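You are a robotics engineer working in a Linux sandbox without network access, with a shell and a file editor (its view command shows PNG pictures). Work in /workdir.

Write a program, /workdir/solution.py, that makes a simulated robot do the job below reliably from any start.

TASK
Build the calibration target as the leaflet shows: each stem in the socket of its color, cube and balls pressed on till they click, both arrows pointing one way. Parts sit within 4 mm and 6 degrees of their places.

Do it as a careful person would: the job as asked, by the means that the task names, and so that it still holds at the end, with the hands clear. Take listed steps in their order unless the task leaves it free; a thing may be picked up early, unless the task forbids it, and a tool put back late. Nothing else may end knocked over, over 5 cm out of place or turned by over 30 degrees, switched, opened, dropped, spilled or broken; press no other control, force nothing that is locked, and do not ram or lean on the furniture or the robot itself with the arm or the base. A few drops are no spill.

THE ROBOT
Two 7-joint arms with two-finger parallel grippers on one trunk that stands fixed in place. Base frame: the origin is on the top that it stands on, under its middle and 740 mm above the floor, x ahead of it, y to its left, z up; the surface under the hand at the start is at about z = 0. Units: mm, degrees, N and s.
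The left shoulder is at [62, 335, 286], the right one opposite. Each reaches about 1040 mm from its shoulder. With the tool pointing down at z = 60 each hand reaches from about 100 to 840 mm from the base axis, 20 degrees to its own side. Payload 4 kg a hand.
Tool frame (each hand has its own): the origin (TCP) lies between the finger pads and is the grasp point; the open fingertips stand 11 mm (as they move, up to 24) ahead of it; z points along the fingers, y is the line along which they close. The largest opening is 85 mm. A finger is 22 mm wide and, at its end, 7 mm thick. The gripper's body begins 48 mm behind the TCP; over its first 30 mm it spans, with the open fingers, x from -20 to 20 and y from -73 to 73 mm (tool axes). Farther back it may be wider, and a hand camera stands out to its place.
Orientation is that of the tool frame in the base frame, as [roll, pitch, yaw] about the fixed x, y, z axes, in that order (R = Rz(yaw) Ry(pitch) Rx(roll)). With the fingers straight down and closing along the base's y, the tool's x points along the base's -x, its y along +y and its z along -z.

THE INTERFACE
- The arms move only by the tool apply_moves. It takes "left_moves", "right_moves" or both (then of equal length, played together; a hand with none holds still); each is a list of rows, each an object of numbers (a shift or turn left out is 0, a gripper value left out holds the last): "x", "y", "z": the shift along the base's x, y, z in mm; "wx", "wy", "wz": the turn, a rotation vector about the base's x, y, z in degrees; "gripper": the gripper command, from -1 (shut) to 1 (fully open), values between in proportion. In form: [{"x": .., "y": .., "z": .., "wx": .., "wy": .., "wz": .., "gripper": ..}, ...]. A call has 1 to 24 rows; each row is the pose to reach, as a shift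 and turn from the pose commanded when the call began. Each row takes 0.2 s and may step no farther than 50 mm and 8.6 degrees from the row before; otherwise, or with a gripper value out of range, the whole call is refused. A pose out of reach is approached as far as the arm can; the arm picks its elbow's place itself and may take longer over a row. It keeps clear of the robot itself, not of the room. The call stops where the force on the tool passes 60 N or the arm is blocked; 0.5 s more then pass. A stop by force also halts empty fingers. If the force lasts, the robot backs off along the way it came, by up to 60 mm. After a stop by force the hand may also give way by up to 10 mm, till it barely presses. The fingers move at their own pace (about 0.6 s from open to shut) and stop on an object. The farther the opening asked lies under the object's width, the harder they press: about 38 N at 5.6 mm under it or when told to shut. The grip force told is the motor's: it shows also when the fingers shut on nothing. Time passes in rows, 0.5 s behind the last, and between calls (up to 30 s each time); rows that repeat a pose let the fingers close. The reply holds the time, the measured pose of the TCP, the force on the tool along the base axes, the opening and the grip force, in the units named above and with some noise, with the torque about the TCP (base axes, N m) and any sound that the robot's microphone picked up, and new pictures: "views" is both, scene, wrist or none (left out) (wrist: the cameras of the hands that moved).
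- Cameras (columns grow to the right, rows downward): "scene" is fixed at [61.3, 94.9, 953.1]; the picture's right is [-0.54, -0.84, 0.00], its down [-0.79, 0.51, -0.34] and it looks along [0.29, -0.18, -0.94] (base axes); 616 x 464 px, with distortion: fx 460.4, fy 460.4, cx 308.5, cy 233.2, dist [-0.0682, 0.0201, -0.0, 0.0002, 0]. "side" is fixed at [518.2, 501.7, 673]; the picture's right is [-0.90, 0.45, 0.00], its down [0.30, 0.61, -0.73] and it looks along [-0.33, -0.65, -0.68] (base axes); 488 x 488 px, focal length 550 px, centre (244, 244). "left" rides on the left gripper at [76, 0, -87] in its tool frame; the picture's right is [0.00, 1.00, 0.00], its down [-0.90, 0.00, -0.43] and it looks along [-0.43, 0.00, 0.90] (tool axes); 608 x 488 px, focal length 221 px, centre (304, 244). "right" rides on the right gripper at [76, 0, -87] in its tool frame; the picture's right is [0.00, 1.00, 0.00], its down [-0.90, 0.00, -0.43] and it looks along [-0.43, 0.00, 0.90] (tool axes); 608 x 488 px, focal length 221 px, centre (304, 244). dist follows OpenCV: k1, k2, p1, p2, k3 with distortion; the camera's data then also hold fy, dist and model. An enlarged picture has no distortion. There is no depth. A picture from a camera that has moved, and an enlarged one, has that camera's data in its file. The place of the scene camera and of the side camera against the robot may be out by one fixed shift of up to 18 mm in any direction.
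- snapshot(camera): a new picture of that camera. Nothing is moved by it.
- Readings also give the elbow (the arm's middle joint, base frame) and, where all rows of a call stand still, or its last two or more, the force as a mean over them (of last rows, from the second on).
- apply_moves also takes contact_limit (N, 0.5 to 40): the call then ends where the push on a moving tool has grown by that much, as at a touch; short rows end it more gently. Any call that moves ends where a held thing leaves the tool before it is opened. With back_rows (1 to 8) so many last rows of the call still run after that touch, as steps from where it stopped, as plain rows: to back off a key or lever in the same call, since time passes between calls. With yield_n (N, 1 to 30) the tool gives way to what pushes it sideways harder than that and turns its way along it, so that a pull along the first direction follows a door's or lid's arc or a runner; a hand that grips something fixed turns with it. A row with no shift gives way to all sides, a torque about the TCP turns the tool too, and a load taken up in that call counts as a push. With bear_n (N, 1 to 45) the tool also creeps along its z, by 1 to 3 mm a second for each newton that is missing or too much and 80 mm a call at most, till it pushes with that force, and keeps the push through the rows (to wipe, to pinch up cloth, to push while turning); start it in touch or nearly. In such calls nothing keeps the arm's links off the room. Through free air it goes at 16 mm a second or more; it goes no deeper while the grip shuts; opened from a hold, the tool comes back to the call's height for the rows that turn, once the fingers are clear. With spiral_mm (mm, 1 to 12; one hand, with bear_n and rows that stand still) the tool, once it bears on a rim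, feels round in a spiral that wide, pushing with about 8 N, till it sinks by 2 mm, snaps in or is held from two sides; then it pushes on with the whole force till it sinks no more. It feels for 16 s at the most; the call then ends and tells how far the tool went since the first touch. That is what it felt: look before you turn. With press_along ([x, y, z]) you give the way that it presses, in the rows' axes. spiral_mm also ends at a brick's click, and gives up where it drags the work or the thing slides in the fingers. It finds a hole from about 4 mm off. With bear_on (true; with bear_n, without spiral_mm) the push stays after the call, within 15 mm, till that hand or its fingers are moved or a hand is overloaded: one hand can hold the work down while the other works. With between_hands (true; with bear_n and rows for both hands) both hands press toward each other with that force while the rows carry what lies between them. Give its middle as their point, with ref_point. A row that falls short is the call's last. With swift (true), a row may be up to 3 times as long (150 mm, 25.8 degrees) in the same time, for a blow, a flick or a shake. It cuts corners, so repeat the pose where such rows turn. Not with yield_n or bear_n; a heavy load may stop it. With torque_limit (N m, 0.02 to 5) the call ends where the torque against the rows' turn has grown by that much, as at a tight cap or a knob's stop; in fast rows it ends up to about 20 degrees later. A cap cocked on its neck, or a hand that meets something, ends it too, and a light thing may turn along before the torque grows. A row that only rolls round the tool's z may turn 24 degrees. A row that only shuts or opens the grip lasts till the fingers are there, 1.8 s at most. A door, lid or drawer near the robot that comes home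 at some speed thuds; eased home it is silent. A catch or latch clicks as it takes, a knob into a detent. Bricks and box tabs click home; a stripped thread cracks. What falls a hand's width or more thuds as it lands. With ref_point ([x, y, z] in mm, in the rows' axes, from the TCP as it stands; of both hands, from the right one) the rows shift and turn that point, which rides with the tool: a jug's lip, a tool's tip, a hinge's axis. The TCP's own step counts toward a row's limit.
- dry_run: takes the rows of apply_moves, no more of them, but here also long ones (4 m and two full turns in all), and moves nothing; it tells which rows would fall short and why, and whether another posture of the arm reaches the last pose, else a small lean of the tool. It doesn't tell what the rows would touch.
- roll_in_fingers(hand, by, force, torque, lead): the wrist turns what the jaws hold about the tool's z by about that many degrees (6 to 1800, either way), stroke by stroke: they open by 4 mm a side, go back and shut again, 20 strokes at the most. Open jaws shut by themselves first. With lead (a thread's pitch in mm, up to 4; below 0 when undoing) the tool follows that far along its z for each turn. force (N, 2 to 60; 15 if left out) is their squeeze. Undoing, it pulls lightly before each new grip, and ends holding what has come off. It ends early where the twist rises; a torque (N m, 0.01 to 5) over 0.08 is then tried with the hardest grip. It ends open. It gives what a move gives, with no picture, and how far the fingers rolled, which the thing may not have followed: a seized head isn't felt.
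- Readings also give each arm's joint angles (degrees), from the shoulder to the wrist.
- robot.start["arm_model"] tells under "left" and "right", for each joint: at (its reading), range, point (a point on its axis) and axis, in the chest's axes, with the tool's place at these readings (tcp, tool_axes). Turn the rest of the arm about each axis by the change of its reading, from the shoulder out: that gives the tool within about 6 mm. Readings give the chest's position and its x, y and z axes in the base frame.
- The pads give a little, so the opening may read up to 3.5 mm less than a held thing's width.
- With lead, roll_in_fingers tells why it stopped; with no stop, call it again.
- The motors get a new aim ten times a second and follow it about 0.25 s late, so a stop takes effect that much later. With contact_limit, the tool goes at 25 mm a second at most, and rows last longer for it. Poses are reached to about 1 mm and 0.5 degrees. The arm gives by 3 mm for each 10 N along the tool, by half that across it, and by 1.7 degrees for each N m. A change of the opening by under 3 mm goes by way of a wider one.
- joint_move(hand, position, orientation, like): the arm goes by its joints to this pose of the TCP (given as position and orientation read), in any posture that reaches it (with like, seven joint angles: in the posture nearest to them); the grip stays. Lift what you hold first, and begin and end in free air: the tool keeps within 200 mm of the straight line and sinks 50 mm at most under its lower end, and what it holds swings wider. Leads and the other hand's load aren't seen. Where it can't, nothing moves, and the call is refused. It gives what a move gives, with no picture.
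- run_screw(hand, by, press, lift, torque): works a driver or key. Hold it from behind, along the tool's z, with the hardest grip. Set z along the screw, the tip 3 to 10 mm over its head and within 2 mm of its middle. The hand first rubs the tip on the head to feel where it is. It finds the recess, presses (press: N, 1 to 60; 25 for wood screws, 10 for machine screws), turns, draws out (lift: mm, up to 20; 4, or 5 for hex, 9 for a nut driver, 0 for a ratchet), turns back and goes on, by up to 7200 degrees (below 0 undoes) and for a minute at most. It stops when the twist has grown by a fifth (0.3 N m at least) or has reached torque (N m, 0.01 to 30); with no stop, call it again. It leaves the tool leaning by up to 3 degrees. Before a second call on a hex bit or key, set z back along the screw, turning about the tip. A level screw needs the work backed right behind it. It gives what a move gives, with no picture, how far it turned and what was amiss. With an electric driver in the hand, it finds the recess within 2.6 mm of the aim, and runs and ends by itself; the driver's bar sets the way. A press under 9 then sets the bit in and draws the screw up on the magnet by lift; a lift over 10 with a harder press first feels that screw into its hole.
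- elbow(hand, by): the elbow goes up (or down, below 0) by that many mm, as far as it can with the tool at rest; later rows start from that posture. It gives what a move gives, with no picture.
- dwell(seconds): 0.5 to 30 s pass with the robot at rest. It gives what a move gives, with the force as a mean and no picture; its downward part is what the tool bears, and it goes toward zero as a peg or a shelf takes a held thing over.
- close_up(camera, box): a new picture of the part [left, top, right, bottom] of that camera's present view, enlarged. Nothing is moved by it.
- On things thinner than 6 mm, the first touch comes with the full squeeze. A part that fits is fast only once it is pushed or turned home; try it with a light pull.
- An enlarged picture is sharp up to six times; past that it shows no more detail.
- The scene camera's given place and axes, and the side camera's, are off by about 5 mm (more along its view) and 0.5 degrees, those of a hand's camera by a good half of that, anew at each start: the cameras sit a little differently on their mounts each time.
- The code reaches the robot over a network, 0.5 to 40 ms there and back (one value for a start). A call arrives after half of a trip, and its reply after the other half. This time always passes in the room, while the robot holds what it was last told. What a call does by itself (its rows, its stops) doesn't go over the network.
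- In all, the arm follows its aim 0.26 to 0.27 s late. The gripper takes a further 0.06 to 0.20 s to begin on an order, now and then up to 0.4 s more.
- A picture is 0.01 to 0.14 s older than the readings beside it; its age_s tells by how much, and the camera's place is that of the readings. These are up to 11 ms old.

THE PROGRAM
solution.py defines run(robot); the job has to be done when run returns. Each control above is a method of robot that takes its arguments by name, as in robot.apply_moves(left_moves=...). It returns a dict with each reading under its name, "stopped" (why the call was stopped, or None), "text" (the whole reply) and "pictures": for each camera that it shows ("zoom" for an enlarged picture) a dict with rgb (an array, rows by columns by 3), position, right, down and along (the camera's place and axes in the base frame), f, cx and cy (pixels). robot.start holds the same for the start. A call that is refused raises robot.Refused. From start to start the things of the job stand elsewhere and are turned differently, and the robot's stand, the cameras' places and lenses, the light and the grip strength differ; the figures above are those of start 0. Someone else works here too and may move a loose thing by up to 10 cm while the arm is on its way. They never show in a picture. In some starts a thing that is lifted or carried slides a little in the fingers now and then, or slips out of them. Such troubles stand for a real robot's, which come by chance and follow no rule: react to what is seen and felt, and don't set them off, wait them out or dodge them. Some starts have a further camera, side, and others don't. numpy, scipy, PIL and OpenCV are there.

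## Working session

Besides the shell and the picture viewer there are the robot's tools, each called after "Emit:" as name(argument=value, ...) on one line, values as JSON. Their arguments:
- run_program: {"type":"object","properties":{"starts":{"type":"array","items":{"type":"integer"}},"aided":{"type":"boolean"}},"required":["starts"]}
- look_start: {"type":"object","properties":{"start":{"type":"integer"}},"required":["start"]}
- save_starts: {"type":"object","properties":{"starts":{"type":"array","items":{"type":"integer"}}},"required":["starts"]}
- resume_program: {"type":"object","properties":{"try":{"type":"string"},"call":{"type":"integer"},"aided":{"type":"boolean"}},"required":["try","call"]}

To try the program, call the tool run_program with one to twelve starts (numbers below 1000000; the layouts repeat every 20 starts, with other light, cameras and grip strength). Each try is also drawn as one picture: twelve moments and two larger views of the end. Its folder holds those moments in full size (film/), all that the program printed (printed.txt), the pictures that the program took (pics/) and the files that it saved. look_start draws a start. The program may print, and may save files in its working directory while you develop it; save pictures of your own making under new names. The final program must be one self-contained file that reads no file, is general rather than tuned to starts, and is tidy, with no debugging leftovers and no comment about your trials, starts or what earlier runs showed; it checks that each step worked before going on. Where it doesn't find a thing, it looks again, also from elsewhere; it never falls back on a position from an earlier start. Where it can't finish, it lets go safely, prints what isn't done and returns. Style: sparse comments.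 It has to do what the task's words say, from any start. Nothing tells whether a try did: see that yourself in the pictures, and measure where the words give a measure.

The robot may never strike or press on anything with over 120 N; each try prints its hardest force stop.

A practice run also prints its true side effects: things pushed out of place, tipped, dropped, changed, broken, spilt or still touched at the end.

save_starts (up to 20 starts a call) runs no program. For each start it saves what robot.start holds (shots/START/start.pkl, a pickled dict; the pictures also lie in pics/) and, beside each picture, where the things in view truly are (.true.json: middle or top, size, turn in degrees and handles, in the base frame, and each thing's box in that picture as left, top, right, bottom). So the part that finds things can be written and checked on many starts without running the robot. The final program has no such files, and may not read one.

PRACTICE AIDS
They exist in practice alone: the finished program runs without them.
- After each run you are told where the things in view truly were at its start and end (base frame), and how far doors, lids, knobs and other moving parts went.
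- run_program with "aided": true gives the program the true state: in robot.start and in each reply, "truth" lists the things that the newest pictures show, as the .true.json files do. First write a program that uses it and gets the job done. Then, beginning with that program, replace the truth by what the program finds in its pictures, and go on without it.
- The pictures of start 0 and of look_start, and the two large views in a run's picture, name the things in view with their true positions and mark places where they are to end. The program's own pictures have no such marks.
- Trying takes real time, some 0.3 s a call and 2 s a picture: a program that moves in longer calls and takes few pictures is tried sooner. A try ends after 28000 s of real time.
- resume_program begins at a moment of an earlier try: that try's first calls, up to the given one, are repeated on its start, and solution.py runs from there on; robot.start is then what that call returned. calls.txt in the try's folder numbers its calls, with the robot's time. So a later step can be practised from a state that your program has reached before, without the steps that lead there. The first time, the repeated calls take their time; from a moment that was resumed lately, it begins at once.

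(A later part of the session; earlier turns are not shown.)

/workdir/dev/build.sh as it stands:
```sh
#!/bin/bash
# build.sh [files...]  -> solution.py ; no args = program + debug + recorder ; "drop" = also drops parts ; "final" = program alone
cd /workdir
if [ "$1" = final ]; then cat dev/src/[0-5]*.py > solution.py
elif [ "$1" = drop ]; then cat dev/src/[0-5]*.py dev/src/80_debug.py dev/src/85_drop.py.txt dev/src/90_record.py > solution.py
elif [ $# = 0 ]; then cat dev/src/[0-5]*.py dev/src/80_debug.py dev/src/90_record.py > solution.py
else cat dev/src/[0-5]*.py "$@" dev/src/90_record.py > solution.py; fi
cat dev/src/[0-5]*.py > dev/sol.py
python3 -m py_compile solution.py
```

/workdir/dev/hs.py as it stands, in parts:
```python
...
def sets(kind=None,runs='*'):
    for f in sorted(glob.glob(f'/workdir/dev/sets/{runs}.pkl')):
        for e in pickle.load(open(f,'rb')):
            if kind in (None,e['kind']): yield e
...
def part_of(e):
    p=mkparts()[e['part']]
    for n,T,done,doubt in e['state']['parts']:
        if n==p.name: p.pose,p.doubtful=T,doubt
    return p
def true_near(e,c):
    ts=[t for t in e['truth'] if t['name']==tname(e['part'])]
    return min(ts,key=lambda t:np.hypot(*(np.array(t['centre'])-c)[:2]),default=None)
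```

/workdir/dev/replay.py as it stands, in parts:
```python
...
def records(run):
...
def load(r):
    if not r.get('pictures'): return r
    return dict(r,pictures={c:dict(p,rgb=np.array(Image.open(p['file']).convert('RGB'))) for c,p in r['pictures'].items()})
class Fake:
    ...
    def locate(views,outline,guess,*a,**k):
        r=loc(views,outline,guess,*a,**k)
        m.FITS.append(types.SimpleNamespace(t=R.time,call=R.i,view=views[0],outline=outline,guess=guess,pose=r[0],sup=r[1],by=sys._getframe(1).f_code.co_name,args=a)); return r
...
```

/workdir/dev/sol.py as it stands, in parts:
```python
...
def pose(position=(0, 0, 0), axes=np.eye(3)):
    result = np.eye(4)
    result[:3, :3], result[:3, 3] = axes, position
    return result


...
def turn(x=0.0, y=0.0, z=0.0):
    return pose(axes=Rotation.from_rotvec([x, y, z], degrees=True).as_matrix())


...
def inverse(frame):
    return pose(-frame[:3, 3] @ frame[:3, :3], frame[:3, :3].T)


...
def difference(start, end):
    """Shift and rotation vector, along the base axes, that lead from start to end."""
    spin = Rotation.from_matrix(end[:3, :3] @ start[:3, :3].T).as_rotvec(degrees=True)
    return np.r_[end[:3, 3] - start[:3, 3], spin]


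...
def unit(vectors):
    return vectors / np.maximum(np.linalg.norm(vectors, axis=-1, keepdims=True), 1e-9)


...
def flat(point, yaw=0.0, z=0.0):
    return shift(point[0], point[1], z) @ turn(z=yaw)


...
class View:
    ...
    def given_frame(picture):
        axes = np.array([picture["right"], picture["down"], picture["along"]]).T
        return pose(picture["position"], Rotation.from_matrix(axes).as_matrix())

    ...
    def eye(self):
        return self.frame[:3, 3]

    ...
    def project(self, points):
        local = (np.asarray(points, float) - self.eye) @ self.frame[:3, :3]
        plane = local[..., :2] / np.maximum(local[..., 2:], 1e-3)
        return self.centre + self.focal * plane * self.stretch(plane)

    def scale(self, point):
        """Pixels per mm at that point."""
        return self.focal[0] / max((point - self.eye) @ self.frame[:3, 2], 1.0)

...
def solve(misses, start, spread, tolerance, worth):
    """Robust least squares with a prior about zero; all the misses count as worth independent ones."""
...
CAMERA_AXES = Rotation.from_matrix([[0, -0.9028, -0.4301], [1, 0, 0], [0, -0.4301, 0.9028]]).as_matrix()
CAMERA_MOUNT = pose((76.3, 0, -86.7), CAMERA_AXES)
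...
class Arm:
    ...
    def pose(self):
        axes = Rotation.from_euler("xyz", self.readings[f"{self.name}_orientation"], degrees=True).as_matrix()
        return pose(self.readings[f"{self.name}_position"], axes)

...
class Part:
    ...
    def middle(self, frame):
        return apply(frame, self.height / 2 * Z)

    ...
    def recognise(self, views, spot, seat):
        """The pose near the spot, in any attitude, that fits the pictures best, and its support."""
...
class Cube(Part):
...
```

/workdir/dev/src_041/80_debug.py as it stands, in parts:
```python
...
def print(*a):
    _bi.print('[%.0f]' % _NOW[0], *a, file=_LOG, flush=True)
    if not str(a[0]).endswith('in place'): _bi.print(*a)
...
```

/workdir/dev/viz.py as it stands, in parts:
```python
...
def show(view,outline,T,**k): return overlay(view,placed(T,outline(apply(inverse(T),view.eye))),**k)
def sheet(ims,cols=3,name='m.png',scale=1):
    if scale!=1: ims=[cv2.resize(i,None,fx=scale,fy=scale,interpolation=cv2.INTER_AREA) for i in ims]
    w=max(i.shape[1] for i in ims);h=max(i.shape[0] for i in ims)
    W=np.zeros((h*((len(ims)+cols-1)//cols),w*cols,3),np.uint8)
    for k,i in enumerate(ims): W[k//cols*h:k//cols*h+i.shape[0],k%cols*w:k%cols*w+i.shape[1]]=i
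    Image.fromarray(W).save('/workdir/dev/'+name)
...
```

```bash
cd /workdir/dev; ./build.sh; md5sum ../solution.py; cat mkresume.py; cat harvest.py; cat t23.py; cat t14.py
```

```text
e8bf88d872bd1465f418d53760ddb5fc  ../solution.py
"""mkresume.py DIR CALL : solution.py = current program + debug, set up to go on from that call of that try"""
import sys,os,pickle,types,io,contextlib,zlib,base64,subprocess,numpy as np,cv2
from replay import *
name,call=sys.argv[1],int(sys.argv[2]); cache=f'/tmp/res_{name}_{call}.txt'
if not os.path.exists(cache):
    d,recs=records('/workdir/runs/'+name); os.makedirs('/tmp/h_'+name,exist_ok=True); os.chdir('/tmp/h_'+name)
    text=open(d+'/solution.py').read().split('import pickle as _pk')[0]
    m=types.ModuleType('m'); exec(compile(text,'solution','exec'),m.__dict__)
    R=Fake(recs[:call+1],1e9); job=m.Job(R)
    with contextlib.redirect_stdout(io.StringIO()):
        try: job.run()
        except End: pass
    print('time',R.time,[(p.name,p.done,bool(p.arm)) for p in job.parts])
    st=dict(job={k:getattr(job,k) for k in ('base','scene_frame','clutter','body','mistaken','survey_due','fallen')},
            maps={k:getattr(job,k).astype(np.float16) for k in ('table','once_bare')},
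            arms=[{k:getattr(a,k) for k in ('mount','balance','park','aim')} for a in job.arms],
            parts=[dict({k:getattr(p,k) for k in ('pose','home','held','gripped','done','doubtful')},arm=p.arm and p.arm.name) for p in job.parts],
            model=recs[0][2]['arm_model'])
    open(cache,'w').write(base64.b64encode(zlib.compress(pickle.dumps(st))).decode())
subprocess.run(['/workdir/dev/build.sh']+sys.argv[3:])
open('/workdir/solution.py','a').write('''
import zlib as _zl, base64 as _b6
_ST = _pk.loads(_zl.decompress(_b6.b64decode(%r)))
def _run(robot):
    start = dict(robot.dwell(seconds=0.5)); start['arm_model'] = _ST['model']
    start['pictures'] = {c: robot.snapshot(camera=c)['pictures'][c] for c in ('scene', 'left', 'right')}
    robot.start = start; job = Job(robot); job.__dict__.update(_ST['job'])
    job.__dict__.update({k: v.astype(np.float32) for k, v in _ST['maps'].items()})
    for a, s in zip(job.arms, _ST['arms']): a.__dict__.update(s)
    for p, s in zip(job.parts, _ST['parts']): p.__dict__.update(s); p.arm = next((a for a in job.arms if a.name == s['arm']), None)
    job.prepare = lambda: True
    job.run()
''' % open(cache).read())
"""harvest.py DIR : replays a run and pickles its surveys / examines / inspects with the truth to dev/sets/DIR.pkl"""
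import sys,os,pickle,copy,types,io,contextlib,numpy as np,cv2
from replay import *
cv2.setNumThreads(1)
name=sys.argv[1]; d,recs=records('/workdir/runs/'+name)
os.makedirs('/tmp/h_'+name,exist_ok=True); os.chdir('/tmp/h_'+name)
text=open(d+'/solution.py').read().split('import pickle as _pk')[0]
m=types.ModuleType('m'); exec(compile(text,'solution','exec'),m.__dict__)
R=Fake(recs,float(sys.argv[2]) if len(sys.argv)>2 else 1e9); VIEWS=[]; vi=m.View.__init__; OUT=[]
def init(s,pic,*a,**k):
    vi(s,pic,*a,**k); s.pic={k:v for k,v in pic.items() if k!='rgb'}; VIEWS.append(s)
    for k in range(max(0,len(VIEWS)-30),len(VIEWS)-20): VIEWS[k]=None
m.View.__init__=init
def pack(vs): return [(v.pic,v.frame.copy()) for v in vs if v]
def truth(a,b):
    out={}
    for n,k,r in recs[a:b+1]:
        if isinstance(r,dict):
            for t in r.get('truth',[]): out[(t['name'],tuple(np.round(np.array(t['centre'])/6)))]=t
    return list(out.values())
def state(j): return dict(base=j.base,parts=[(p.name,None if p.pose is None else p.pose.copy(),p.done,p.doubtful) for p in j.parts],clutter=j.clutter.copy(),body=j.body.copy(),table=j.table,mistaken=list(j.mistaken),mounts=[a.mount for a in j.arms])
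def hook(kind,get):
    f=getattr(m.Job,kind)
    def g(j,*a):
        n,i,st,t=len(VIEWS),R.i,state(j),R.time; ok=False
        try: r=f(j,*a); ok=True; return r
        finally:
            part=get(a); vs=VIEWS[n:]
            OUT.append(dict(kind=kind,t=t,call=i,run=name,part=part and part.name,state=st,after=state(j),ok=ok,views=pack(vs),truth=truth(i+1,R.i)))
    setattr(m.Job,kind,g)
hook('survey',lambda a:a[0] if a else None); hook('examine',lambda a:a[0]); hook('inspect',lambda a:a[1])
with contextlib.redirect_stdout(io.StringIO()):
    try: m.Job(R).run()
    except End: pass
os.makedirs('/workdir/dev/sets',exist_ok=True); pickle.dump(OUT,open(f'/workdir/dev/sets/{name}.pkl','wb')); print(name,len(OUT),R.time)
# finders on first-survey sets and on shots: lists only misses / wrong firsts
from hs import *
from tr import *
import sys,sol
def judge(O,T,label):
    out=[]
    B=find_base(O)
    tb=[t for t in T if t['name'].endswith('base') or t['name']=='base']
    if B is None: return print(label,'NO BASE')
    for o in O: o.discount(B,np.array([(*apply(B,(*at,0))[:2],SOCKET_RADIUS,SOCKET_TOP) for at in SOCKETS.values()]))
    tab=table_depth(O)
    def rep(C,name,k=1):
        ts=[t for t in T if t['name']==name]
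        C=[c for c in C if look_up(tab,c[:3,3])>60]
        ok=[min([np.hypot(*(c[:2,3]-t['centre'][:2])) for t in ts]+[999])<26 for c in C]
        if not all(ok[:len(ts)]) or len(ok)<len(ts): out.append(f'{name}({len(ts)}):'+''.join('+-'[not x] for x in ok))
    rep(find_cubes(O),'code cube')
    for c in SOCKETS: rep(find_stems(O,c),c+' stem')
    rep(find_balls(O),'marker ball')
    if out: print(label,*out,flush=True)
if sys.argv[1]=='first':
    F=pickle.load(open('sets/first.dat','rb'))
    for n,(pics,T) in sorted(F.items()):
        judge([Overview(View(dict(p,rgb=np.array(Image.open(p['file']).convert('RGB'))))) for p in pics],T,n)
else:
    for n in range(int(sys.argv[1]),int(sys.argv[2])):
        s=start(n); judge([Overview(View(s['pictures'][c])) for c in ('scene','left','right')],truth(n),n)
from hs import *
import sys,time
want=[int(a) for a in sys.argv[1:]]; ims=[]
for k,e in enumerate(sets('examine')):
    if k in want or not want:
        p=part_of(e); spot=p.middle(p.pose); t=true_near(e,spot); vs=[v for v in views(e) if v.focal[0]>230]; t0=time.time()
        if not vs: print(k,'no views',spot.round()); continue
        T,s=p.recognise(vs,spot,e['state']['base']@p.seat)
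        t2=true_near(e,p.middle(T)); near=t is not None and np.hypot(*(t['centre']-spot)[:2])<40
        if near or s>0.4: print(k,p.name[:6],'TRUE' if near else 'none','sup %.2f'%s,t2 and ((p.middle(T)-t2['centre']).round(),round(lean(T)),t2['tilt']),'%.1fs'%(time.time()-t0))
        for v in vs*bool(want):
            im=show(v,p.outline,T); c=p.middle(T)
            u=v.project(c); r=int(v.scale(c)*(p.height/2+12)); 
            im=cv2.getRectSubPix(im,(2*r,2*r),(float(u[0]),float(u[1]))); ims.append(cv2.resize(im,(300,300)))
if ims: sheet(ims,6)
```

Emit:
run_program(starts=[310,312,313,314,316], aided=true)

```text
start 310: the program ran to its end; ended at 482 s after 411 calls; force stops 0; side effects: none; picture: runs/043_start310/film.png
truly, at the start (base frame, mm): target base middle [209.0, -95.0, 23.0], turned 69.0 degrees; green stem middle [400.0, 239.0, 58.0], turned -68.0 degrees; red stem middle [419.0, 193.0, 38.0], turned -68.0 degrees; blue stem middle [437.0, 146.0, 68.0], turned -68.0 degrees; yellow stem middle [456.0, 100.0, 48.0], turned -68.0 degrees; marker ball middle [366.0, -91.0, 16.0], turned -76.0 degrees; marker ball middle [295.0, -293.0, 16.0], turned -180.0 degrees; marker ball middle [410.0, -205.0, 16.0], turned 155.0 degrees; marker ball middle [462.0, -445.0, 16.0], turned -3.0 degrees; code cube middle [361.0, -335.0, 20.0], turned -54.0 degrees; notebook middle [605.0, -520.0, 7.0], turned -96.0 degrees; leaflet middle [622.0, -97.0, 133.0], turned -91.0 degrees; stem holder middle [428.0, 169.0, 11.0], turned -68.0 degrees; pen pot middle [605.0, 300.0, 49.0], turned -90.0 degrees
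truly, at the end (base frame, mm): target base middle [209.0, -95.0, 23.0], turned 69.0 degrees; green stem middle [176.0, -34.0, 68.0], turned -74.0 degrees; red stem middle [226.0, -161.0, 48.0], turned -70.0 degrees; blue stem middle [146.0, -125.0, 78.0], turned -74.0 degrees; yellow stem middle [261.0, -51.0, 58.0], turned -74.0 degrees; marker ball middle [226.0, -161.0, 88.0], turned -83.0 degrees; marker ball middle [176.0, -34.0, 128.0], turned -172.0 degrees; marker ball middle [261.0, -51.0, 108.0], turned 150.0 degrees; marker ball middle [146.0, -125.0, 148.0], turned -10.0 degrees; code cube middle [209.0, -95.0, 54.0], turned 69.0 degrees; pen pot middle [605.0, 300.0, 49.0], turned -90.0 degrees; stem holder middle [428.0, 170.0, 11.0], turned -68.0 degrees; notebook middle [605.0, -520.0, 7.0], turned -96.0 degrees
red stem: the left arm was stopped: stopped in row 11 (left hand): the held thing left the tool; the commanded pose is now the measured one
red stem: it is not seen standing where it was expected
ball on the blue stem: it is not seen standing where it was expected
The target is built.
real seconds 356

start 312: the program ran to its end; ended at 369 s after 347 calls; force stops 0; side effects: none; picture: runs/043_start312/film.png
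truly, at the start (base frame, mm): target base middle [341.0, -47.0, 23.0], turned -89.0 degrees; green stem middle [321.0, 296.0, 58.0], turned -77.0 degrees; red stem middle [332.0, 247.0, 38.0], turned -77.0 degrees; blue stem middle [343.0, 198.0, 68.0], turned -77.0 degrees; yellow stem middle [355.0, 150.0, 48.0], turned -77.0 degrees; marker ball middle [265.0, -297.0, 16.0], turned -176.0 degrees; marker ball middle [323.0, -375.0, 16.0], turned -49.0 degrees; marker ball middle [456.0, -254.0, 16.0], turned -91.0 degrees; marker ball middle [184.0, -267.0, 16.0], turned -151.0 degrees; code cube middle [421.0, -182.0, 20.0], turned -77.0 degrees; leaflet middle [619.0, -50.0, 133.0], turned -90.0 degrees; stem holder middle [338.0, 223.0, 11.0], turned -77.0 degrees; pen pot middle [605.0, 350.0, 49.0], turned -90.0 degrees
truly, at the end (base frame, mm): target base middle [341.0, -47.0, 23.0], turned -89.0 degrees; green stem middle [395.0, -92.0, 68.0], turned -76.0 degrees; red stem middle [300.0, 8.0, 48.0], turned -76.0 degrees; blue stem middle [388.0, 3.0, 78.0], turned -75.0 degrees; yellow stem middle [309.0, -108.0, 58.0], turned -76.0 degrees; marker ball middle [309.0, -108.0, 108.0], turned -174.0 degrees; marker ball middle [395.0, -92.0, 128.0], turned -47.0 degrees; marker ball middle [388.0, 3.0, 148.0], turned -90.0 degrees; marker ball middle [300.0, 8.0, 88.0], turned -150.0 degrees; code cube middle [341.0, -47.0, 54.0], turned -89.0 degrees; pen pot middle [605.0, 350.0, 49.0], turned -90.0 degrees; stem holder middle [337.0, 223.0, 11.0], turned -77.0 degrees; notebook middle [605.0, -470.0, 7.0], turned -96.0 degrees
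The target is built.
real seconds 270

start 313: the program ran to its end; ended at 418 s after 374 calls; force stops 0; side effects: none; picture: runs/043_start313/film.png
truly, at the start (base frame, mm): target base middle [227.0, -79.0, 23.0], turned -100.0 degrees; green stem middle [232.0, 229.0, 58.0], turned -101.0 degrees; red stem middle [222.0, 180.0, 38.0], turned -101.0 degrees; blue stem middle [212.0, 131.0, 68.0], turned -101.0 degrees; yellow stem middle [203.0, 82.0, 48.0], turned -101.0 degrees; marker ball middle [206.0, -248.0, 16.0], turned -59.0 degrees; marker ball middle [352.0, -501.0, 16.0], turned -31.0 degrees; marker ball middle [360.0, -389.0, 16.0], turned -11.0 degrees; marker ball middle [311.0, -267.0, 16.0], turned 29.0 degrees; code cube middle [175.0, -372.0, 20.0], turned 47.0 degrees; leaflet middle [510.0, -118.0, 133.0], turned -90.0 degrees; notebook middle [505.0, -520.0, 7.0], turned -96.0 degrees; stem holder middle [217.0, 156.0, 11.0], turned -101.0 degrees; pen pot middle [505.0, 300.0, 49.0], turned -90.0 degrees
truly, at the end (base frame, mm): target base middle [227.0, -80.0, 23.0], turned -100.0 degrees; green stem middle [270.0, -133.0, 68.0], turned -96.0 degrees; red stem middle [197.0, -18.0, 48.0], turned -111.0 degrees; blue stem middle [283.0, -38.0, 78.0], turned -91.0 degrees; yellow stem middle [184.0, -133.0, 58.0], turned -96.0 degrees; marker ball middle [197.0, -18.0, 88.0], turned -52.0 degrees; marker ball middle [283.0, -38.0, 148.0], turned -26.0 degrees; marker ball middle [270.0, -133.0, 128.0], turned -5.0 degrees; marker ball middle [184.0, -133.0, 108.0], turned 45.0 degrees; code cube middle [227.0, -80.0, 54.0], turned -100.0 degrees; pen pot middle [505.0, 300.0, 49.0], turned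 -90.0 degrees; leaflet middle [510.0, -118.0, 133.0], turned -90.0 degrees; notebook middle [505.0, -520.0, 7.0], turned -96.0 degrees
The target is built.
real seconds 312

start 314: the program ran to its end; ended at 416 s after 346 calls; force stops 0; side effects: none; picture: runs/043_start314/film.png
truly, at the start (base frame, mm): target base middle [370.0, -146.0, 23.0], turned -90.0 degrees; green stem middle [301.0, 241.0, 58.0], turned -101.0 degrees; red stem middle [291.0, 192.0, 38.0], turned -101.0 degrees; blue stem middle [282.0, 143.0, 68.0], turned -101.0 degrees; yellow stem middle [272.0, 94.0, 48.0], turned -101.0 degrees; marker ball middle [190.0, -154.0, 16.0], turned -113.0 degrees; marker ball middle [401.0, -341.0, 16.0], turned 26.0 degrees; marker ball middle [389.0, 63.0, 16.0], turned 104.0 degrees; marker ball middle [232.0, -279.0, 16.0], turned -109.0 degrees; code cube middle [377.0, -282.0, 20.0], turned -71.0 degrees; leaflet middle [580.0, -47.0, 133.0], turned -89.0 degrees; pen pot middle [605.0, 300.0, 49.0], turned -90.0 degrees; stem holder middle [286.0, 168.0, 11.0], turned -101.0 degrees
truly, at the end (base frame, mm): target base middle [370.0, -146.0, 23.0], turned -90.0 degrees; green stem middle [423.0, -192.0, 68.0], turned -176.0 degrees; red stem middle [330.0, -90.0, 48.0], turned -70.0 degrees; blue stem middle [418.0, -96.0, 78.0], turned -146.0 degrees; yellow stem middle [336.0, -206.0, 58.0], turned -116.0 degrees; marker ball middle [330.0, -90.0, 88.0], turned -113.0 degrees; marker ball middle [418.0, -96.0, 148.0], turned -4.0 degrees; marker ball middle [423.0, -192.0, 128.0], turned -16.0 degrees; marker ball middle [336.0, -206.0, 108.0], turned -169.0 degrees; code cube middle [370.0,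 -146.0, 54.0], turned -90.0 degrees; pen pot middle [605.0, 300.0, 49.0], turned -90.0 degrees; notebook middle [605.0, -520.0, 7.0], turned -96.0 degrees; stem holder middle [286.0, 168.0, 11.0], turned -101.0 degrees
cube: it is not where it was
The target is built.
real seconds 312

start 316: the program ran to its end; ended at 405 s after 369 calls; force stops 0; side effects: none; picture: runs/043_start316/film.png
truly, at the start (base frame, mm): target base middle [249.0, -58.0, 23.0], turned -25.0 degrees; green stem middle [328.0, 277.0, 58.0], turned -111.0 degrees; red stem middle [310.0, 231.0, 38.0], turned -111.0 degrees; blue stem middle [292.0, 184.0, 68.0], turned -111.0 degrees; yellow stem middle [274.0, 137.0, 48.0], turned -111.0 degrees; marker ball middle [340.0, -277.0, 16.0], turned 69.0 degrees; marker ball middle [134.0, -228.0, 16.0], turned 7.0 degrees; marker ball middle [299.0, -384.0, 16.0], turned -6.0 degrees; marker ball middle [306.0, -476.0, 16.0], turned 89.0 degrees; code cube middle [451.0, -341.0, 20.0], turned -167.0 degrees; leaflet middle [512.0, -5.0, 133.0], turned -89.0 degrees; stem holder middle [301.0, 207.0, 11.0], turned -111.0 degrees; pen pot middle [555.0, 350.0, 49.0], turned -90.0 degrees; notebook middle [555.0, -470.0, 7.0], turned -96.0 degrees
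truly, at the end (base frame, mm): target base middle [249.0, -58.0, 23.0], turned -25.0 degrees; green stem middle [312.0, -30.0, 68.0], turned -106.0 degrees; red stem middle [182.0, -71.0, 48.0], turned -60.0 degrees; blue stem middle [223.0, 6.0, 78.0], turned -121.0 degrees; yellow stem middle [289.0, -114.0, 58.0], turned -106.0 degrees; marker ball middle [289.0, -114.0, 108.0], turned 75.0 degrees; marker ball middle [182.0, -71.0, 88.0], turned 3.0 degrees; marker ball middle [312.0, -30.0, 128.0], turned 14.0 degrees; marker ball middle [223.0, 6.0, 148.0], turned 94.0 degrees; code cube middle [249.0, -58.0, 54.0], turned -25.0 degrees; pen pot middle [555.0, 350.0, 49.0], turned -90.0 degrees; notebook middle [555.0, -470.0, 7.0], turned -96.0 degrees; stem holder middle [301.0, 207.0, 11.0], turned -111.0 degrees
ball on the red stem: the fingers closed to 0 mm
ball on the red stem: it is not where it was
The target is built.
real seconds 312
```

```bash
cd /workdir; cp dev/final_041.py solution.py; awk '$2>100 && $2<760 && $4!="dry_run" && $4!="apply_moves"{printf "%s:%s:%s ", $1,$2,substr($4,1,2)} END{print ""}' runs/042_start316/calls.txt | cut -c1-3000;  ls runs/042_start316/pics/*.png | xargs -n1 basename | sed 's/.png//' | tr '\n' ' ' | cut -c1-2200; cat dev/hs.py dev/viz.py
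```

```text
77:100.1:sn 82:106.5:sn 87:117.8:sn 93:125.0:cl 94:125.0:sn 97:128.7:cl 98:128.8:sn 101:132.6:cl 102:132.6:sn 129:188.0:cl 130:188.0:sn 135:193.8:cl 136:193.9:sn 140:199.0:cl 141:199.0:sn 175:266.2:jo 181:272.0:sn 188:280.0:cl 189:280.0:sn 192:283.8:cl 193:283.8:sn 196:287.6:cl 197:287.7:sn 203:307.3:sn 206:311.7:sn 211:320.4:sn 216:331.3:cl 217:331.4:sn 220:335.1:cl 221:335.1:sn 224:338.9:cl 225:338.9:sn 232:361.9:jo 233:361.9:sn 236:364.8:sn 241:370.4:sn 246:383.4:cl 247:383.4:sn 250:387.2:cl 251:387.2:sn 254:391.0:cl 255:391.0:sn 261:409.3:sn 264:414.0:sn 269:423.4:sn 274:435.6:cl 275:435.6:sn 278:439.4:cl 279:439.4:sn 282:443.2:cl 283:443.3:sn 289:458.4:sn 292:461.6:sn 297:468.1:sn 302:481.8:cl 303:481.8:sn 306:485.6:cl 307:485.6:sn 310:489.4:cl 311:489.4:sn 317:506.4:sn 320:509.6:sn 325:516.0:sn 330:530.0:cl 331:530.1:sn 334:533.9:cl 335:533.9:sn 338:537.7:cl 339:537.7:sn 345:553.9:sn 348:557.2:sn 353:563.6:sn 361:579.6:cl 362:579.6:sn 366:584.5:cl 367:584.5:sn 372:591.0:cl 373:591.0:sn 379:610.2:sn 382:614.5:sn 387:623.3:sn 393:635.0:sn 403:650.7:cl 404:650.7:sn 407:654.5:cl 408:654.5:sn 411:658.3:cl 412:658.4:sn 417:679.1:jo 444:721.0:cl 445:721.1:sn 450:727.1:cl 451:727.1:sn 455:732.2:cl 456:732.2:sn 462:759.1:jo 
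000_left 000_right 000_scene 000_side 007_scene 010_left 016_right 021_right 022_zoom 026_zoom 029_zoom 039_left 040_zoom 044_zoom 047_zoom 058_right 059_zoom 065_right 066_zoom 075_zoom 077_zoom 088_scene 092_left 098_right 104_right 111_zoom 112_right 116_zoom 117_right 120_zoom 121_right 152_zoom 153_left 159_zoom 160_left 164_zoom 165_left 210_left 217_zoom 218_left 222_zoom 223_left 226_zoom 227_left 234_scene 237_left 242_right 248_zoom 249_right 252_zoom 253_right 256_zoom 257_right 266_scene 269_left 274_right 280_zoom 281_right 284_zoom 285_right 288_zoom 289_right 296_scene 299_left 304_right 310_zoom 311_right 314_zoom 315_right 318_zoom 319_right 326_scene 329_left 334_right 339_zoom 340_right 344_zoom 345_right 348_zoom 349_right 355_scene 358_left 363_right 368_zoom 369_right 373_zoom 374_right 377_zoom 378_right 384_scene 387_left 392_right 400_zoom 401_left 406_zoom 407_left 412_zoom 413_left 419_scene 422_left 427_right 433_right 444_zoom 445_left 448_zoom 449_left 452_zoom 453_left 487_zoom 488_left 493_zoom 494_left 498_zoom 499_left 532_left 533_zoom 543_zoom 545_zoom 549_left 551_zoom 556_zoom 562_left 563_zoom 572_zoom 574_zoom 578_left 581_zoom 589_zoom 595_left 596_zoom 605_zoom 607_zoom 611_left 613_zoom 619_zoom 626_left 627_zoom 634_zoom 636_zoom 640_left 642_zoom 649_zoom 655_left 656_zoom 663_zoom 665_zoom 669_left 672_zoom 678_zoom 688_right 689_zoom 697_zoom 699_zoom 703_right 705_zoom 713_zoom 726_left 727_zoom 736_zoom 738_zoom 742_left 744_zoom 750_zoom 758_right 759_zoom 766_zoom 768_zoom 772_right 774_zoom 780_zoom 786_right 787_zoom 796_zoom 798_zoom 802_right 804_zoom 810_zoom 811_zoom 812_zoom 813_zoom 814_zoom 815_zoom 
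import pickle,glob,numpy as np,sol
from PIL import Image
from viz import *
def sets(kind=None,runs='*'):
    for f in sorted(glob.glob(f'/workdir/dev/sets/{runs}.pkl')):
        for e in pickle.load(open(f,'rb')):
            if kind in (None,e['kind']): yield e
def views(e): return [sol.View(dict(p,rgb=np.array(Image.open(p['file']).convert('RGB'))),f.copy()) for p,f in e['views'] if '/000_' not in p['file']]
def tname(n): return 'marker ball' if n.startswith('ball') else 'code cube' if n=='cube' else n
def mkparts():
    stems=[sol.Stem(c) for c in sol.STEM_LENGTH]; return {p.name:p for p in [sol.Cube(),*stems,*map(sol.Ball,reversed(stems))]}
def part_of(e):
    p=mkparts()[e['part']]
    for n,T,done,doubt in e['state']['parts']:
        if n==p.name: p.pose,p.doubtful=T,doubt
    return p
def true_near(e,c):
    ts=[t for t in e['truth'] if t['name']==tname(e['part'])]
    return min(ts,key=lambda t:np.hypot(*(np.array(t['centre'])-c)[:2]),default=None)
import sys,pickle,os
from sol import *
from PIL import Image
np.set_printoptions(precision=2,suppress=True,linewidth=200)
def overlay(view,rows,out=None,col=(255,0,255),s=1):
    im=cv2.resize(view.rgb,None,fx=s,fy=s,interpolation=cv2.INTER_CUBIC) if out is None else out
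    im=im.copy()
    for u in view.project(rows[:,:3]):
        if np.abs(u).max()<5000: cv2.circle(im,tuple(np.round(((u+.5)*s-.5)*8).astype(int)),8,col,-1,cv2.LINE_AA,3)
    return im
def show(view,outline,T,**k): return overlay(view,placed(T,outline(apply(inverse(T),view.eye))),**k)
def sheet(ims,cols=3,name='m.png',scale=1):
    if scale!=1: ims=[cv2.resize(i,None,fx=scale,fy=scale,interpolation=cv2.INTER_AREA) for i in ims]
    w=max(i.shape[1] for i in ims);h=max(i.shape[0] for i in ims)
    W=np.zeros((h*((len(ims)+cols-1)//cols),w*cols,3),np.uint8)
    for k,i in enumerate(ims): W[k//cols*h:k//cols*h+i.shape[0],k%cols*w:k%cols*w+i.shape[1]]=i
    Image.fromarray(W).save('/workdir/dev/'+name)
def oldview(f,m):
    d=pickle.load(open(f,'rb'));c=d['pic'];tool=pose(d['pose'][d['cam']][0],View.given_frame(c)[:3,:3]@CAMERA_AXES.T)
    v=View(c,tool@shift(76.3+m[0],m[1],-86.7+m[2])@turn(*m[3:])@pose(axes=CAMERA_AXES)); v.tool=tool; return v
def kept(f):
    d=pickle.load(open(f,'rb')); return View(d,d['frame'])
```

```bash
cd /workdir/dev; cat > t42.py <<'EOF'
# t42.py DIR name... : sheet of named pictures
from viz import *
import sys
ims=[]
for n in sys.argv[2:]:
    im=np.array(Image.open(f'/workdir/runs/{sys.argv[1]}/pics/{n}.png').convert('RGB')); s=430/max(im.shape[:2]); im=cv2.resize(im,None,fx=s,fy=s,interpolation=cv2.INTER_AREA)
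    cv2.putText(im,n,(4,14),0,.5,(255,0,0)); ims.append(im)
sheet(ims,3)
EOF
python3 t42.py 042_start316 111_zoom 152_zoom 164_zoom 210_left 217_zoom 222_zoom 226_zoom 234_scene 237_left 248_zoom 433_right 444_zoom
```

```text
(no output)
```

View /workdir/dev/m.png

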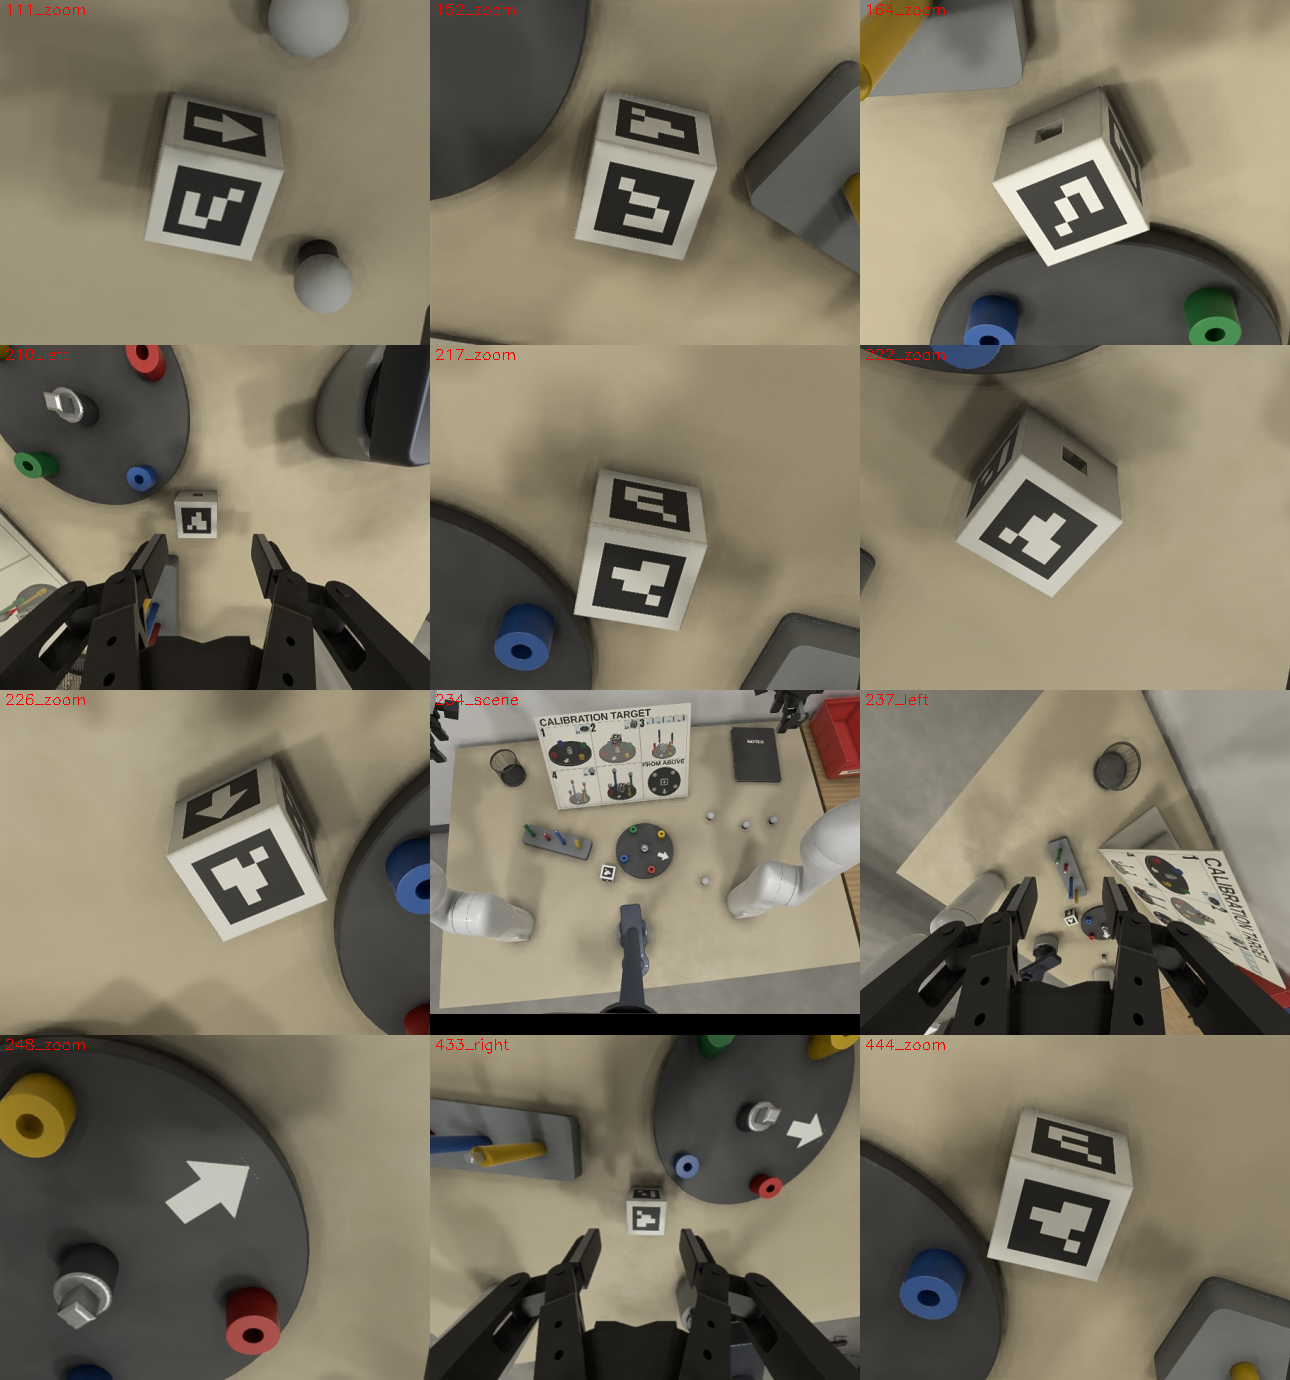

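```bash
cd /workdir/dev; grep calib ../runs/043_start316/log.txt ../runs/043_start314/log.txt | cut -c1-200; cat ../runs/042_start316/pics/217_zoom.json; echo; cat > raw.py <<'EOF'
# views of a run without a recording; the mounts come from a recorded run of the same start
import json,re,numpy as np,sol
from viz import *
def mounts(run):
    M={}
    for l in open(f'/workdir/runs/{run}/log.txt'):
        if ' calib ' in l:
            v=[float(x) for x in l.split('calib')[1].split('[')[1].split(']')[0].split()]
            M['left' if 'left' in l else 'right']=pose(CAMERA_MOUNT[:3,3]+v[:3],(turn(*v[3:])@CAMERA_MOUNT)[:3,:3])
    return M
def rawview(run,name,mount=None):
    p=json.load(open(f'/workdir/runs/{run}/pics/{name}.json')); p['rgb']=np.array(Image.open(f'/workdir/runs/{run}/pics/{name}.png').convert('RGB'))
    if mount is None: return sol.View(p)
    return sol.View(p,sol.View.given_frame(p)@inverse(CAMERA_MOUNT)@mount)
EOF
grep -n "given_frame\|CAMERA_MOUNT" src/*.py | head; python3 - <<'EOF'
import sys; sys.path.insert(0,'/workdir/dev')
from replay import records
import numpy as np, sol
d,recs=records('/workdir/runs/043_start316')
for n,k,r in recs[:40]:
    if isinstance(r,dict) and n in('snapshot','close_up') and k['camera']!='scene':
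        p=list(r['pictures'].values())[0]; h=k['camera']
        F=sol.View.given_frame(p); 
        print(h,n,np.round(F[:3,3],1), r.get(h+'_position'))
        if r.get(h+'_position'): print('   ',np.round((F@sol.inverse(sol.CAMERA_MOUNT))[:3,3]-r[h+'_position'],2))
EOF
```

```text
../runs/043_start316/log.txt:  [38] calib right [-1.   3.3  2.7 -0.2  0.1  0.2] (248.9 -58.0 0.0 y-115.1 l0.0) 0.96
../runs/043_start316/log.txt:  [56] calib left [-7.4  3.8  8.7 -0.1 -0.5  0.3] (249.0 -58.0 0.0 y-115.0 l0.0) 0.92
../runs/043_start314/log.txt:  [38] calib right [ 1.6  0.2  3.7  0.3 -0.2  0.2] (370.3 -146.0 0.0 y179.8 l0.0) 0.96
../runs/043_start314/log.txt:  [55] calib left [-1.1  2.6  0.4  0.2 -0.3 -0.5] (370.3 -146.2 0.0 y-179.7 l0.0) 0.94
{"position": [49.5, 66.2, 205.8], "right": [0.0557, 0.9985, 0.0067], "down": [0.8092, -0.0491, 0.5854], "along": [0.5848, -0.0272, -0.8107], "f": 809.8, "cx": 322.3, "cy": 308.2, "age_s": 0.109}
src/10_vision.py:11:        self.frame = self.given_frame(picture) if frame is None else frame
src/10_vision.py:15:    def given_frame(picture):
src/20_arm.py:4:CAMERA_MOUNT = pose((76.3, 0, -86.7), CAMERA_AXES)
src/20_arm.py:66:        self.mount, self.balance = CAMERA_MOUNT, 1.0
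src/20_arm.py:212:        tool = pose(self.pose[:3, 3], View.given_frame(picture)[:3, :3] @ CAMERA_AXES.T)
src/80_debug.py:32:_wrap(Job, 'calibrate', lambda r, j, a: _log('calib', a.name, difference(CAMERA_MOUNT, a.mount), _p(j.base), _SUP[-1]))
left snapshot [467.2 168.8 454.3] None
right snapshot [ 467.9 -167.8  455.7] None
right snapshot [268.7 -59.5 276.8] None
right close_up [268.6 -59.6 276.6] None
right close_up [296.6  10.1 222.1] None
right close_up [216.9 -24.6 236.6] None
left snapshot [265.8 -53.7 276.7] None
left close_up [265.6 -53.7 276.4] None
left close_up [ 287.9 -118.7  221.2] None
left close_up [213.7 -72.8 235.4] None
```

```bash
cd /workdir/dev; cat > raw.py <<'EOF'
# views of a run without a recording; the mounts come from a recorded run of the same start
import json,re,numpy as np,sol
from viz import *
from replay import records
def mounts(run):
    M={}; d,recs=records('/workdir/runs/'+run); s=recs[0][2]
    for l in open(f'/workdir/runs/{run}/log.txt'):
        if ' calib ' in l:
            h='left' if 'left' in l else 'right'
            v=[float(x) for x in l.split('calib')[1].split('[')[1].split(']')[0].split()]
            mine=pose(CAMERA_MOUNT[:3,3]+v[:3],(turn(*v[3:])@CAMERA_MOUNT)[:3,:3])
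            F=View.given_frame(s['pictures'][h]); tool=pose(s[h+'_position'],F[:3,:3]@CAMERA_AXES.T); given=inverse(tool)@F
            print(h,'given mount off',difference(CAMERA_MOUNT,given)[:3],'mine',v)
            M[h]=inverse(given)@mine
    return M
def rawview(run,name,fix=np.eye(4)):
    p=json.load(open(f'/workdir/runs/{run}/pics/{name}.json')); p['rgb']=np.array(Image.open(f'/workdir/runs/{run}/pics/{name}.png').convert('RGB'))
    return sol.View(p,sol.View.given_frame(p)@fix)
EOF
cat > t43.py <<'EOF'
from raw import *
M=mounts('043_start316'); R='042_start316'; base=flat((249,-58),-115); c=Cube(); ims=[]
for names,h in ((('111','116','120'),'right'),(('152','159','164'),'left'),(('217','222','226'),'left'),(('444','448','452'),'left'),(('487','493','498'),'left')):
    vs=[rawview(R,n+'_zoom',M[h]) for n in names]
    # spot: where the pictures' middles meet
    A=np.zeros((3,3));b=np.zeros(3)
    for v in vs:
        d=v.frame[:3,:3]@np.r_[(v.size/2-v.centre)/v.focal,1]; d=unit(d); P=np.eye(3)-np.outer(d,d); A+=P; b+=P@v.eye
    spot=np.linalg.solve(A,b)
    T,s=c.recognise(vs,spot,base@c.seat)
    print(names,spot.round(),c.middle(T).round(1),'z',T[:3,2].round(2),'x',T[:3,0].round(2),'sup %.2f'%s,[round(locate([v],c.outline,T,(.4,.4,.4,1,1,1),1.0)[1],2) for v in vs])
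    for v in vs:
        im=show(v,c.outline,T); u=v.project(c.middle(T)); r=int(v.scale(c.middle(T))*36)
        ims.append(cv2.resize(cv2.getRectSubPix(im,(2*r,2*r),(float(u[0]),float(u[1]))),(260,260)))
sheet(ims,6)
EOF
python3 t43.py
```

```text
right given mount off [-1.58  1.12 -0.57] mine [-1.0, 3.3, 2.7, -0.2, 0.1, 0.2]
left given mount off [ 0.93 -0.25  0.54] mine [-7.4, 3.8, 8.7, -0.1, -0.5, 0.3]
('111', '116', '120') [ 354. -346.   17.] [ 355.9 -345.7   17.3] z [-0.67 -0.75 -0.02] x [-0.75  0.67  0.  ] sup 0.41 [np.float64(0.31), np.float64(0.66), np.float64(0.41)]
('152', '159', '164') [290.  60.  20.] [290.   59.6  21.2] z [ 0.01  1.   -0.01] x [ 0.01 -0.01 -1.  ] sup 0.97 [np.float64(0.97), np.float64(0.98), np.float64(0.31)]
('217', '222', '226') [170.  60.  20.] [183.6  57.   20.7] z [ 0.27  0.96 -0.  ] x [-0.  0.  1.] sup 0.99 [np.float64(0.99), np.float64(0.46), np.float64(0.99)]
('444', '448', '452') [190.  62.  20.] [183.5  56.9  20.6] z [ 0.28  0.96 -0.  ] x [0.01 0.   1.  ] sup 0.97 [np.float64(0.97), np.float64(0.66), np.float64(0.99)]
('487', '493', '498') [410. 300.  20.] [409.7 300.4  20.9] z [0.72 0.69 0.  ] x [ 0. -0. -1.] sup 0.99 [np.float64(0.56), np.float64(0.99), np.float64(0.99)]
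```

View /workdir/dev/m.png

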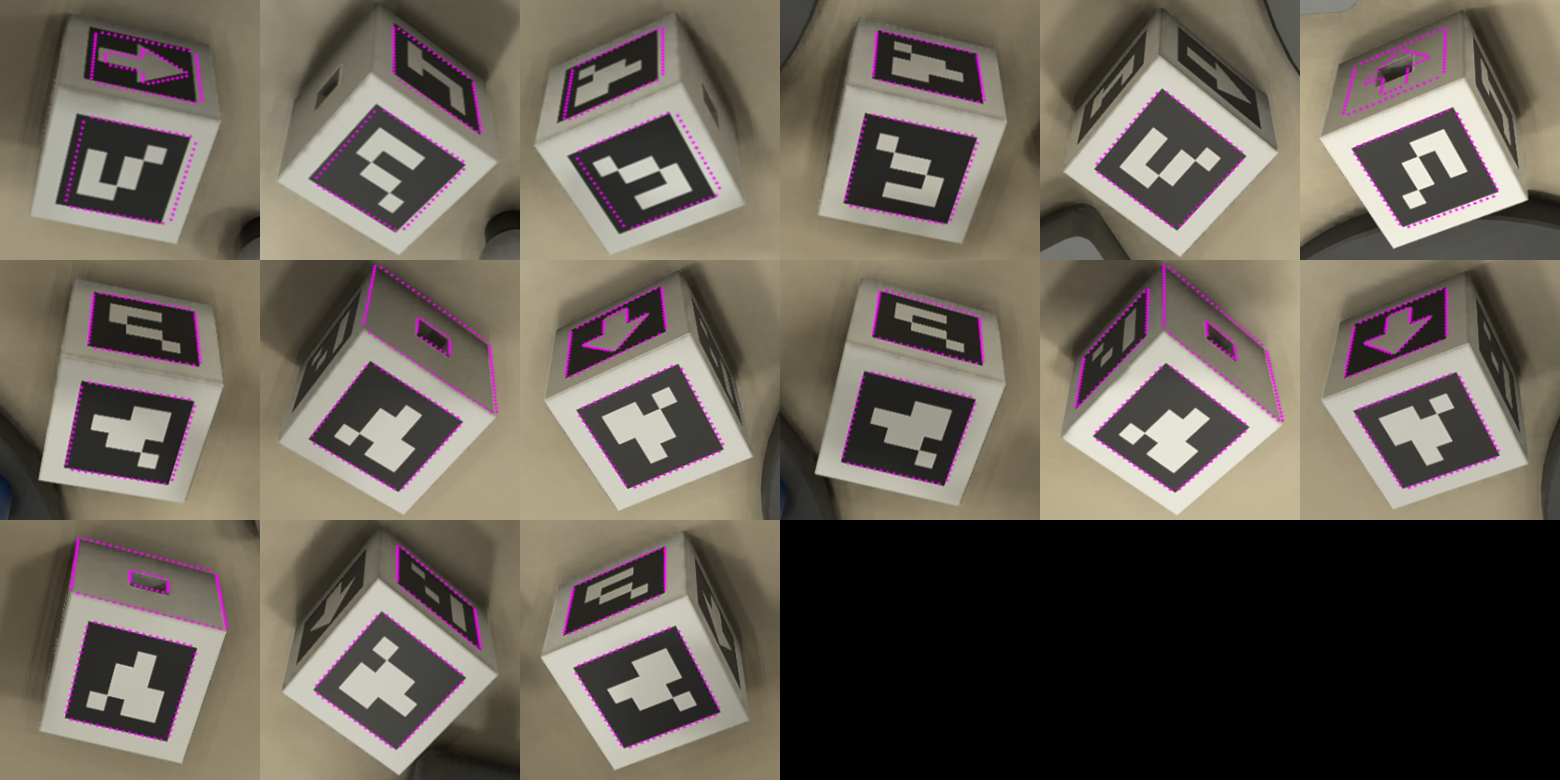

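```bash
cd /workdir/dev; ls sets | tr '\n' ' '; for s in 312 313 314; do echo; echo $s; ls ../runs/042_start$s/pics/*.png | xargs -n1 basename | sed 's/.png//' | head -60 | tr '\n' ' '; done; python3 - <<'EOF'
from hs import *
n=0
for e in sets('examine'):
    if e['part']=='cube':
        p=part_of(e); spot=p.middle(p.pose); t=true_near(e,spot)
        print(e['run'],e['t'],spot.round(),t and {k:t[k] for k in t if k in('centre','tilt','yaw','turn','axis')})
print(t)
EOF
```

```text
019_start20.pkl 019_start25.pkl 019_start27.pkl 019_start30.pkl 019_start32.pkl 019_start34.pkl 019_start35.pkl 019_start38.pkl 028_start154.pkl 028_start218.pkl 028_start46.pkl 029_start24.pkl 034_start54.pkl 034_start56.pkl 036_start71.pkl 036_start72.pkl 038_start74.pkl 038_start80.pkl 038_start82.pkl first.dat hues.npy stats.npy 
312
000_left 000_right 000_scene 000_side 008_scene 011_left 017_right 022_right 023_zoom 027_zoom 030_zoom 041_left 042_zoom 047_zoom 051_zoom 056_left 057_zoom 062_left 063_zoom 073_zoom 075_zoom 090_zoom 091_right 095_zoom 096_right 099_zoom 100_right 109_scene 112_left 120_right 128_right 129_zoom 139_right 140_zoom 149_zoom 152_zoom 156_right 158_zoom 167_zoom 183_left 184_zoom 192_zoom 195_zoom 201_left 203_zoom 212_zoom 218_left 219_zoom 230_zoom 232_zoom 237_left 239_zoom 246_zoom 252_left 253_zoom 259_zoom 262_zoom 266_left 268_zoom 273_zoom 
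313
000_left 000_right 000_scene 000_side 007_scene 010_left 018_right 026_right 027_zoom 030_zoom 034_zoom 044_left 045_zoom 048_zoom 052_zoom 057_left 058_zoom 071_left 072_zoom 081_zoom 083_zoom 101_zoom 102_right 105_zoom 106_right 110_zoom 111_right 121_scene 125_left 131_right 137_right 144_zoom 145_right 149_zoom 150_right 153_zoom 154_right 168_zoom 170_zoom 174_left 177_zoom 185_zoom 191_left 192_zoom 201_zoom 203_zoom 207_left 209_zoom 216_zoom 227_right 228_zoom 235_zoom 237_zoom 242_right 244_zoom 251_zoom 260_left 261_zoom 271_zoom 273_zoom 
314
000_left 000_right 000_scene 000_side 007_scene 010_left 016_right 021_right 022_zoom 026_zoom 029_zoom 038_left 039_zoom 042_zoom 046_zoom 056_right 057_zoom 061_right 062_zoom 069_zoom 072_zoom 082_zoom 083_right 089_zoom 090_right 095_zoom 096_right 106_scene 109_left 115_right 125_left 126_zoom 127_zoom 141_zoom 142_right 146_zoom 147_right 152_zoom 153_right 161_zoom 163_zoom 168_right 170_zoom 177_zoom 182_right 183_zoom 193_zoom 195_zoom 199_right 203_zoom 209_zoom 222_left 223_zoom 234_zoom 236_zoom 241_left 244_zoom 251_zoom 257_left 258_zoom 019_start35 78.2 [329.  75.  54.] {'centre': [206.0, 54.0, 20.0], 'yaw': 99.0, 'tilt': 90}
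019_start35 130.7 [205.  55.  20.] {'centre': [206.0, 54.0, 20.0], 'yaw': 99.0, 'tilt': 90}
019_start35 198.8 [210.  58.  20.] {'centre': [150.0, 128.0, 20.0], 'yaw': 99.0, 'tilt': 90}
019_start35 438.9 [150. 131.  20.] {'centre': [150.0, 131.0, 20.0], 'yaw': 98.0, 'tilt': 90}
034_start54 367.4 [ 470. -310.   20.] {'centre': [463.0, -352.0, 20.0], 'yaw': 82.0, 'tilt': 180}
{'name': 'code cube', 'centre': [463.0, -352.0, 20.0], 'size': [40.0, 40.0, 40.0], 'yaw': 82.0, 'tilt': 180, 'foot_top_z': [0.0, 40.0]}
```

```bash
cd /workdir/dev; for f in ../runs/0[2-4]*/log.txt; do n=$(awk '/DROP cube|cube: .*(left the tool|slipped)/{c=1} /cube: in place/{c=0} c&&/examine|not where it was expected/{n++} /cube: in place/&&!t{t=$1} END{if(n) print n, t}' $f); [ -n "$n" ] && echo "$(basename $(dirname $f)) $n"; done
```

```text
029_start31 5 [440]
034_start51 1 [218]
034_start54 2 
035_start54 3 [306]
038_start85 6 [493]
```

```bash
cd /workdir/dev; (timeout 500 python3 harvest.py 029_start31 440; timeout 200 python3 harvest.py 034_start51 218) 2>&1 | tail -3 & (timeout 500 python3 harvest.py 038_start85 493 ) 2>&1 | tail -3; wait; ls sets
```

```text
029_start31 16 441.5
034_start51 10 219.8
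038_start85 11 494.6
019_start20.pkl
019_start25.pkl
019_start27.pkl
019_start30.pkl
019_start32.pkl
019_start34.pkl
019_start35.pkl
019_start38.pkl
028_start154.pkl
028_start218.pkl
028_start46.pkl
029_start24.pkl
029_start31.pkl
034_start51.pkl
034_start54.pkl
034_start56.pkl
036_start71.pkl
036_start72.pkl
038_start74.pkl
038_start80.pkl
038_start82.pkl
038_start85.pkl
first.dat
hues.npy
stats.npy
```

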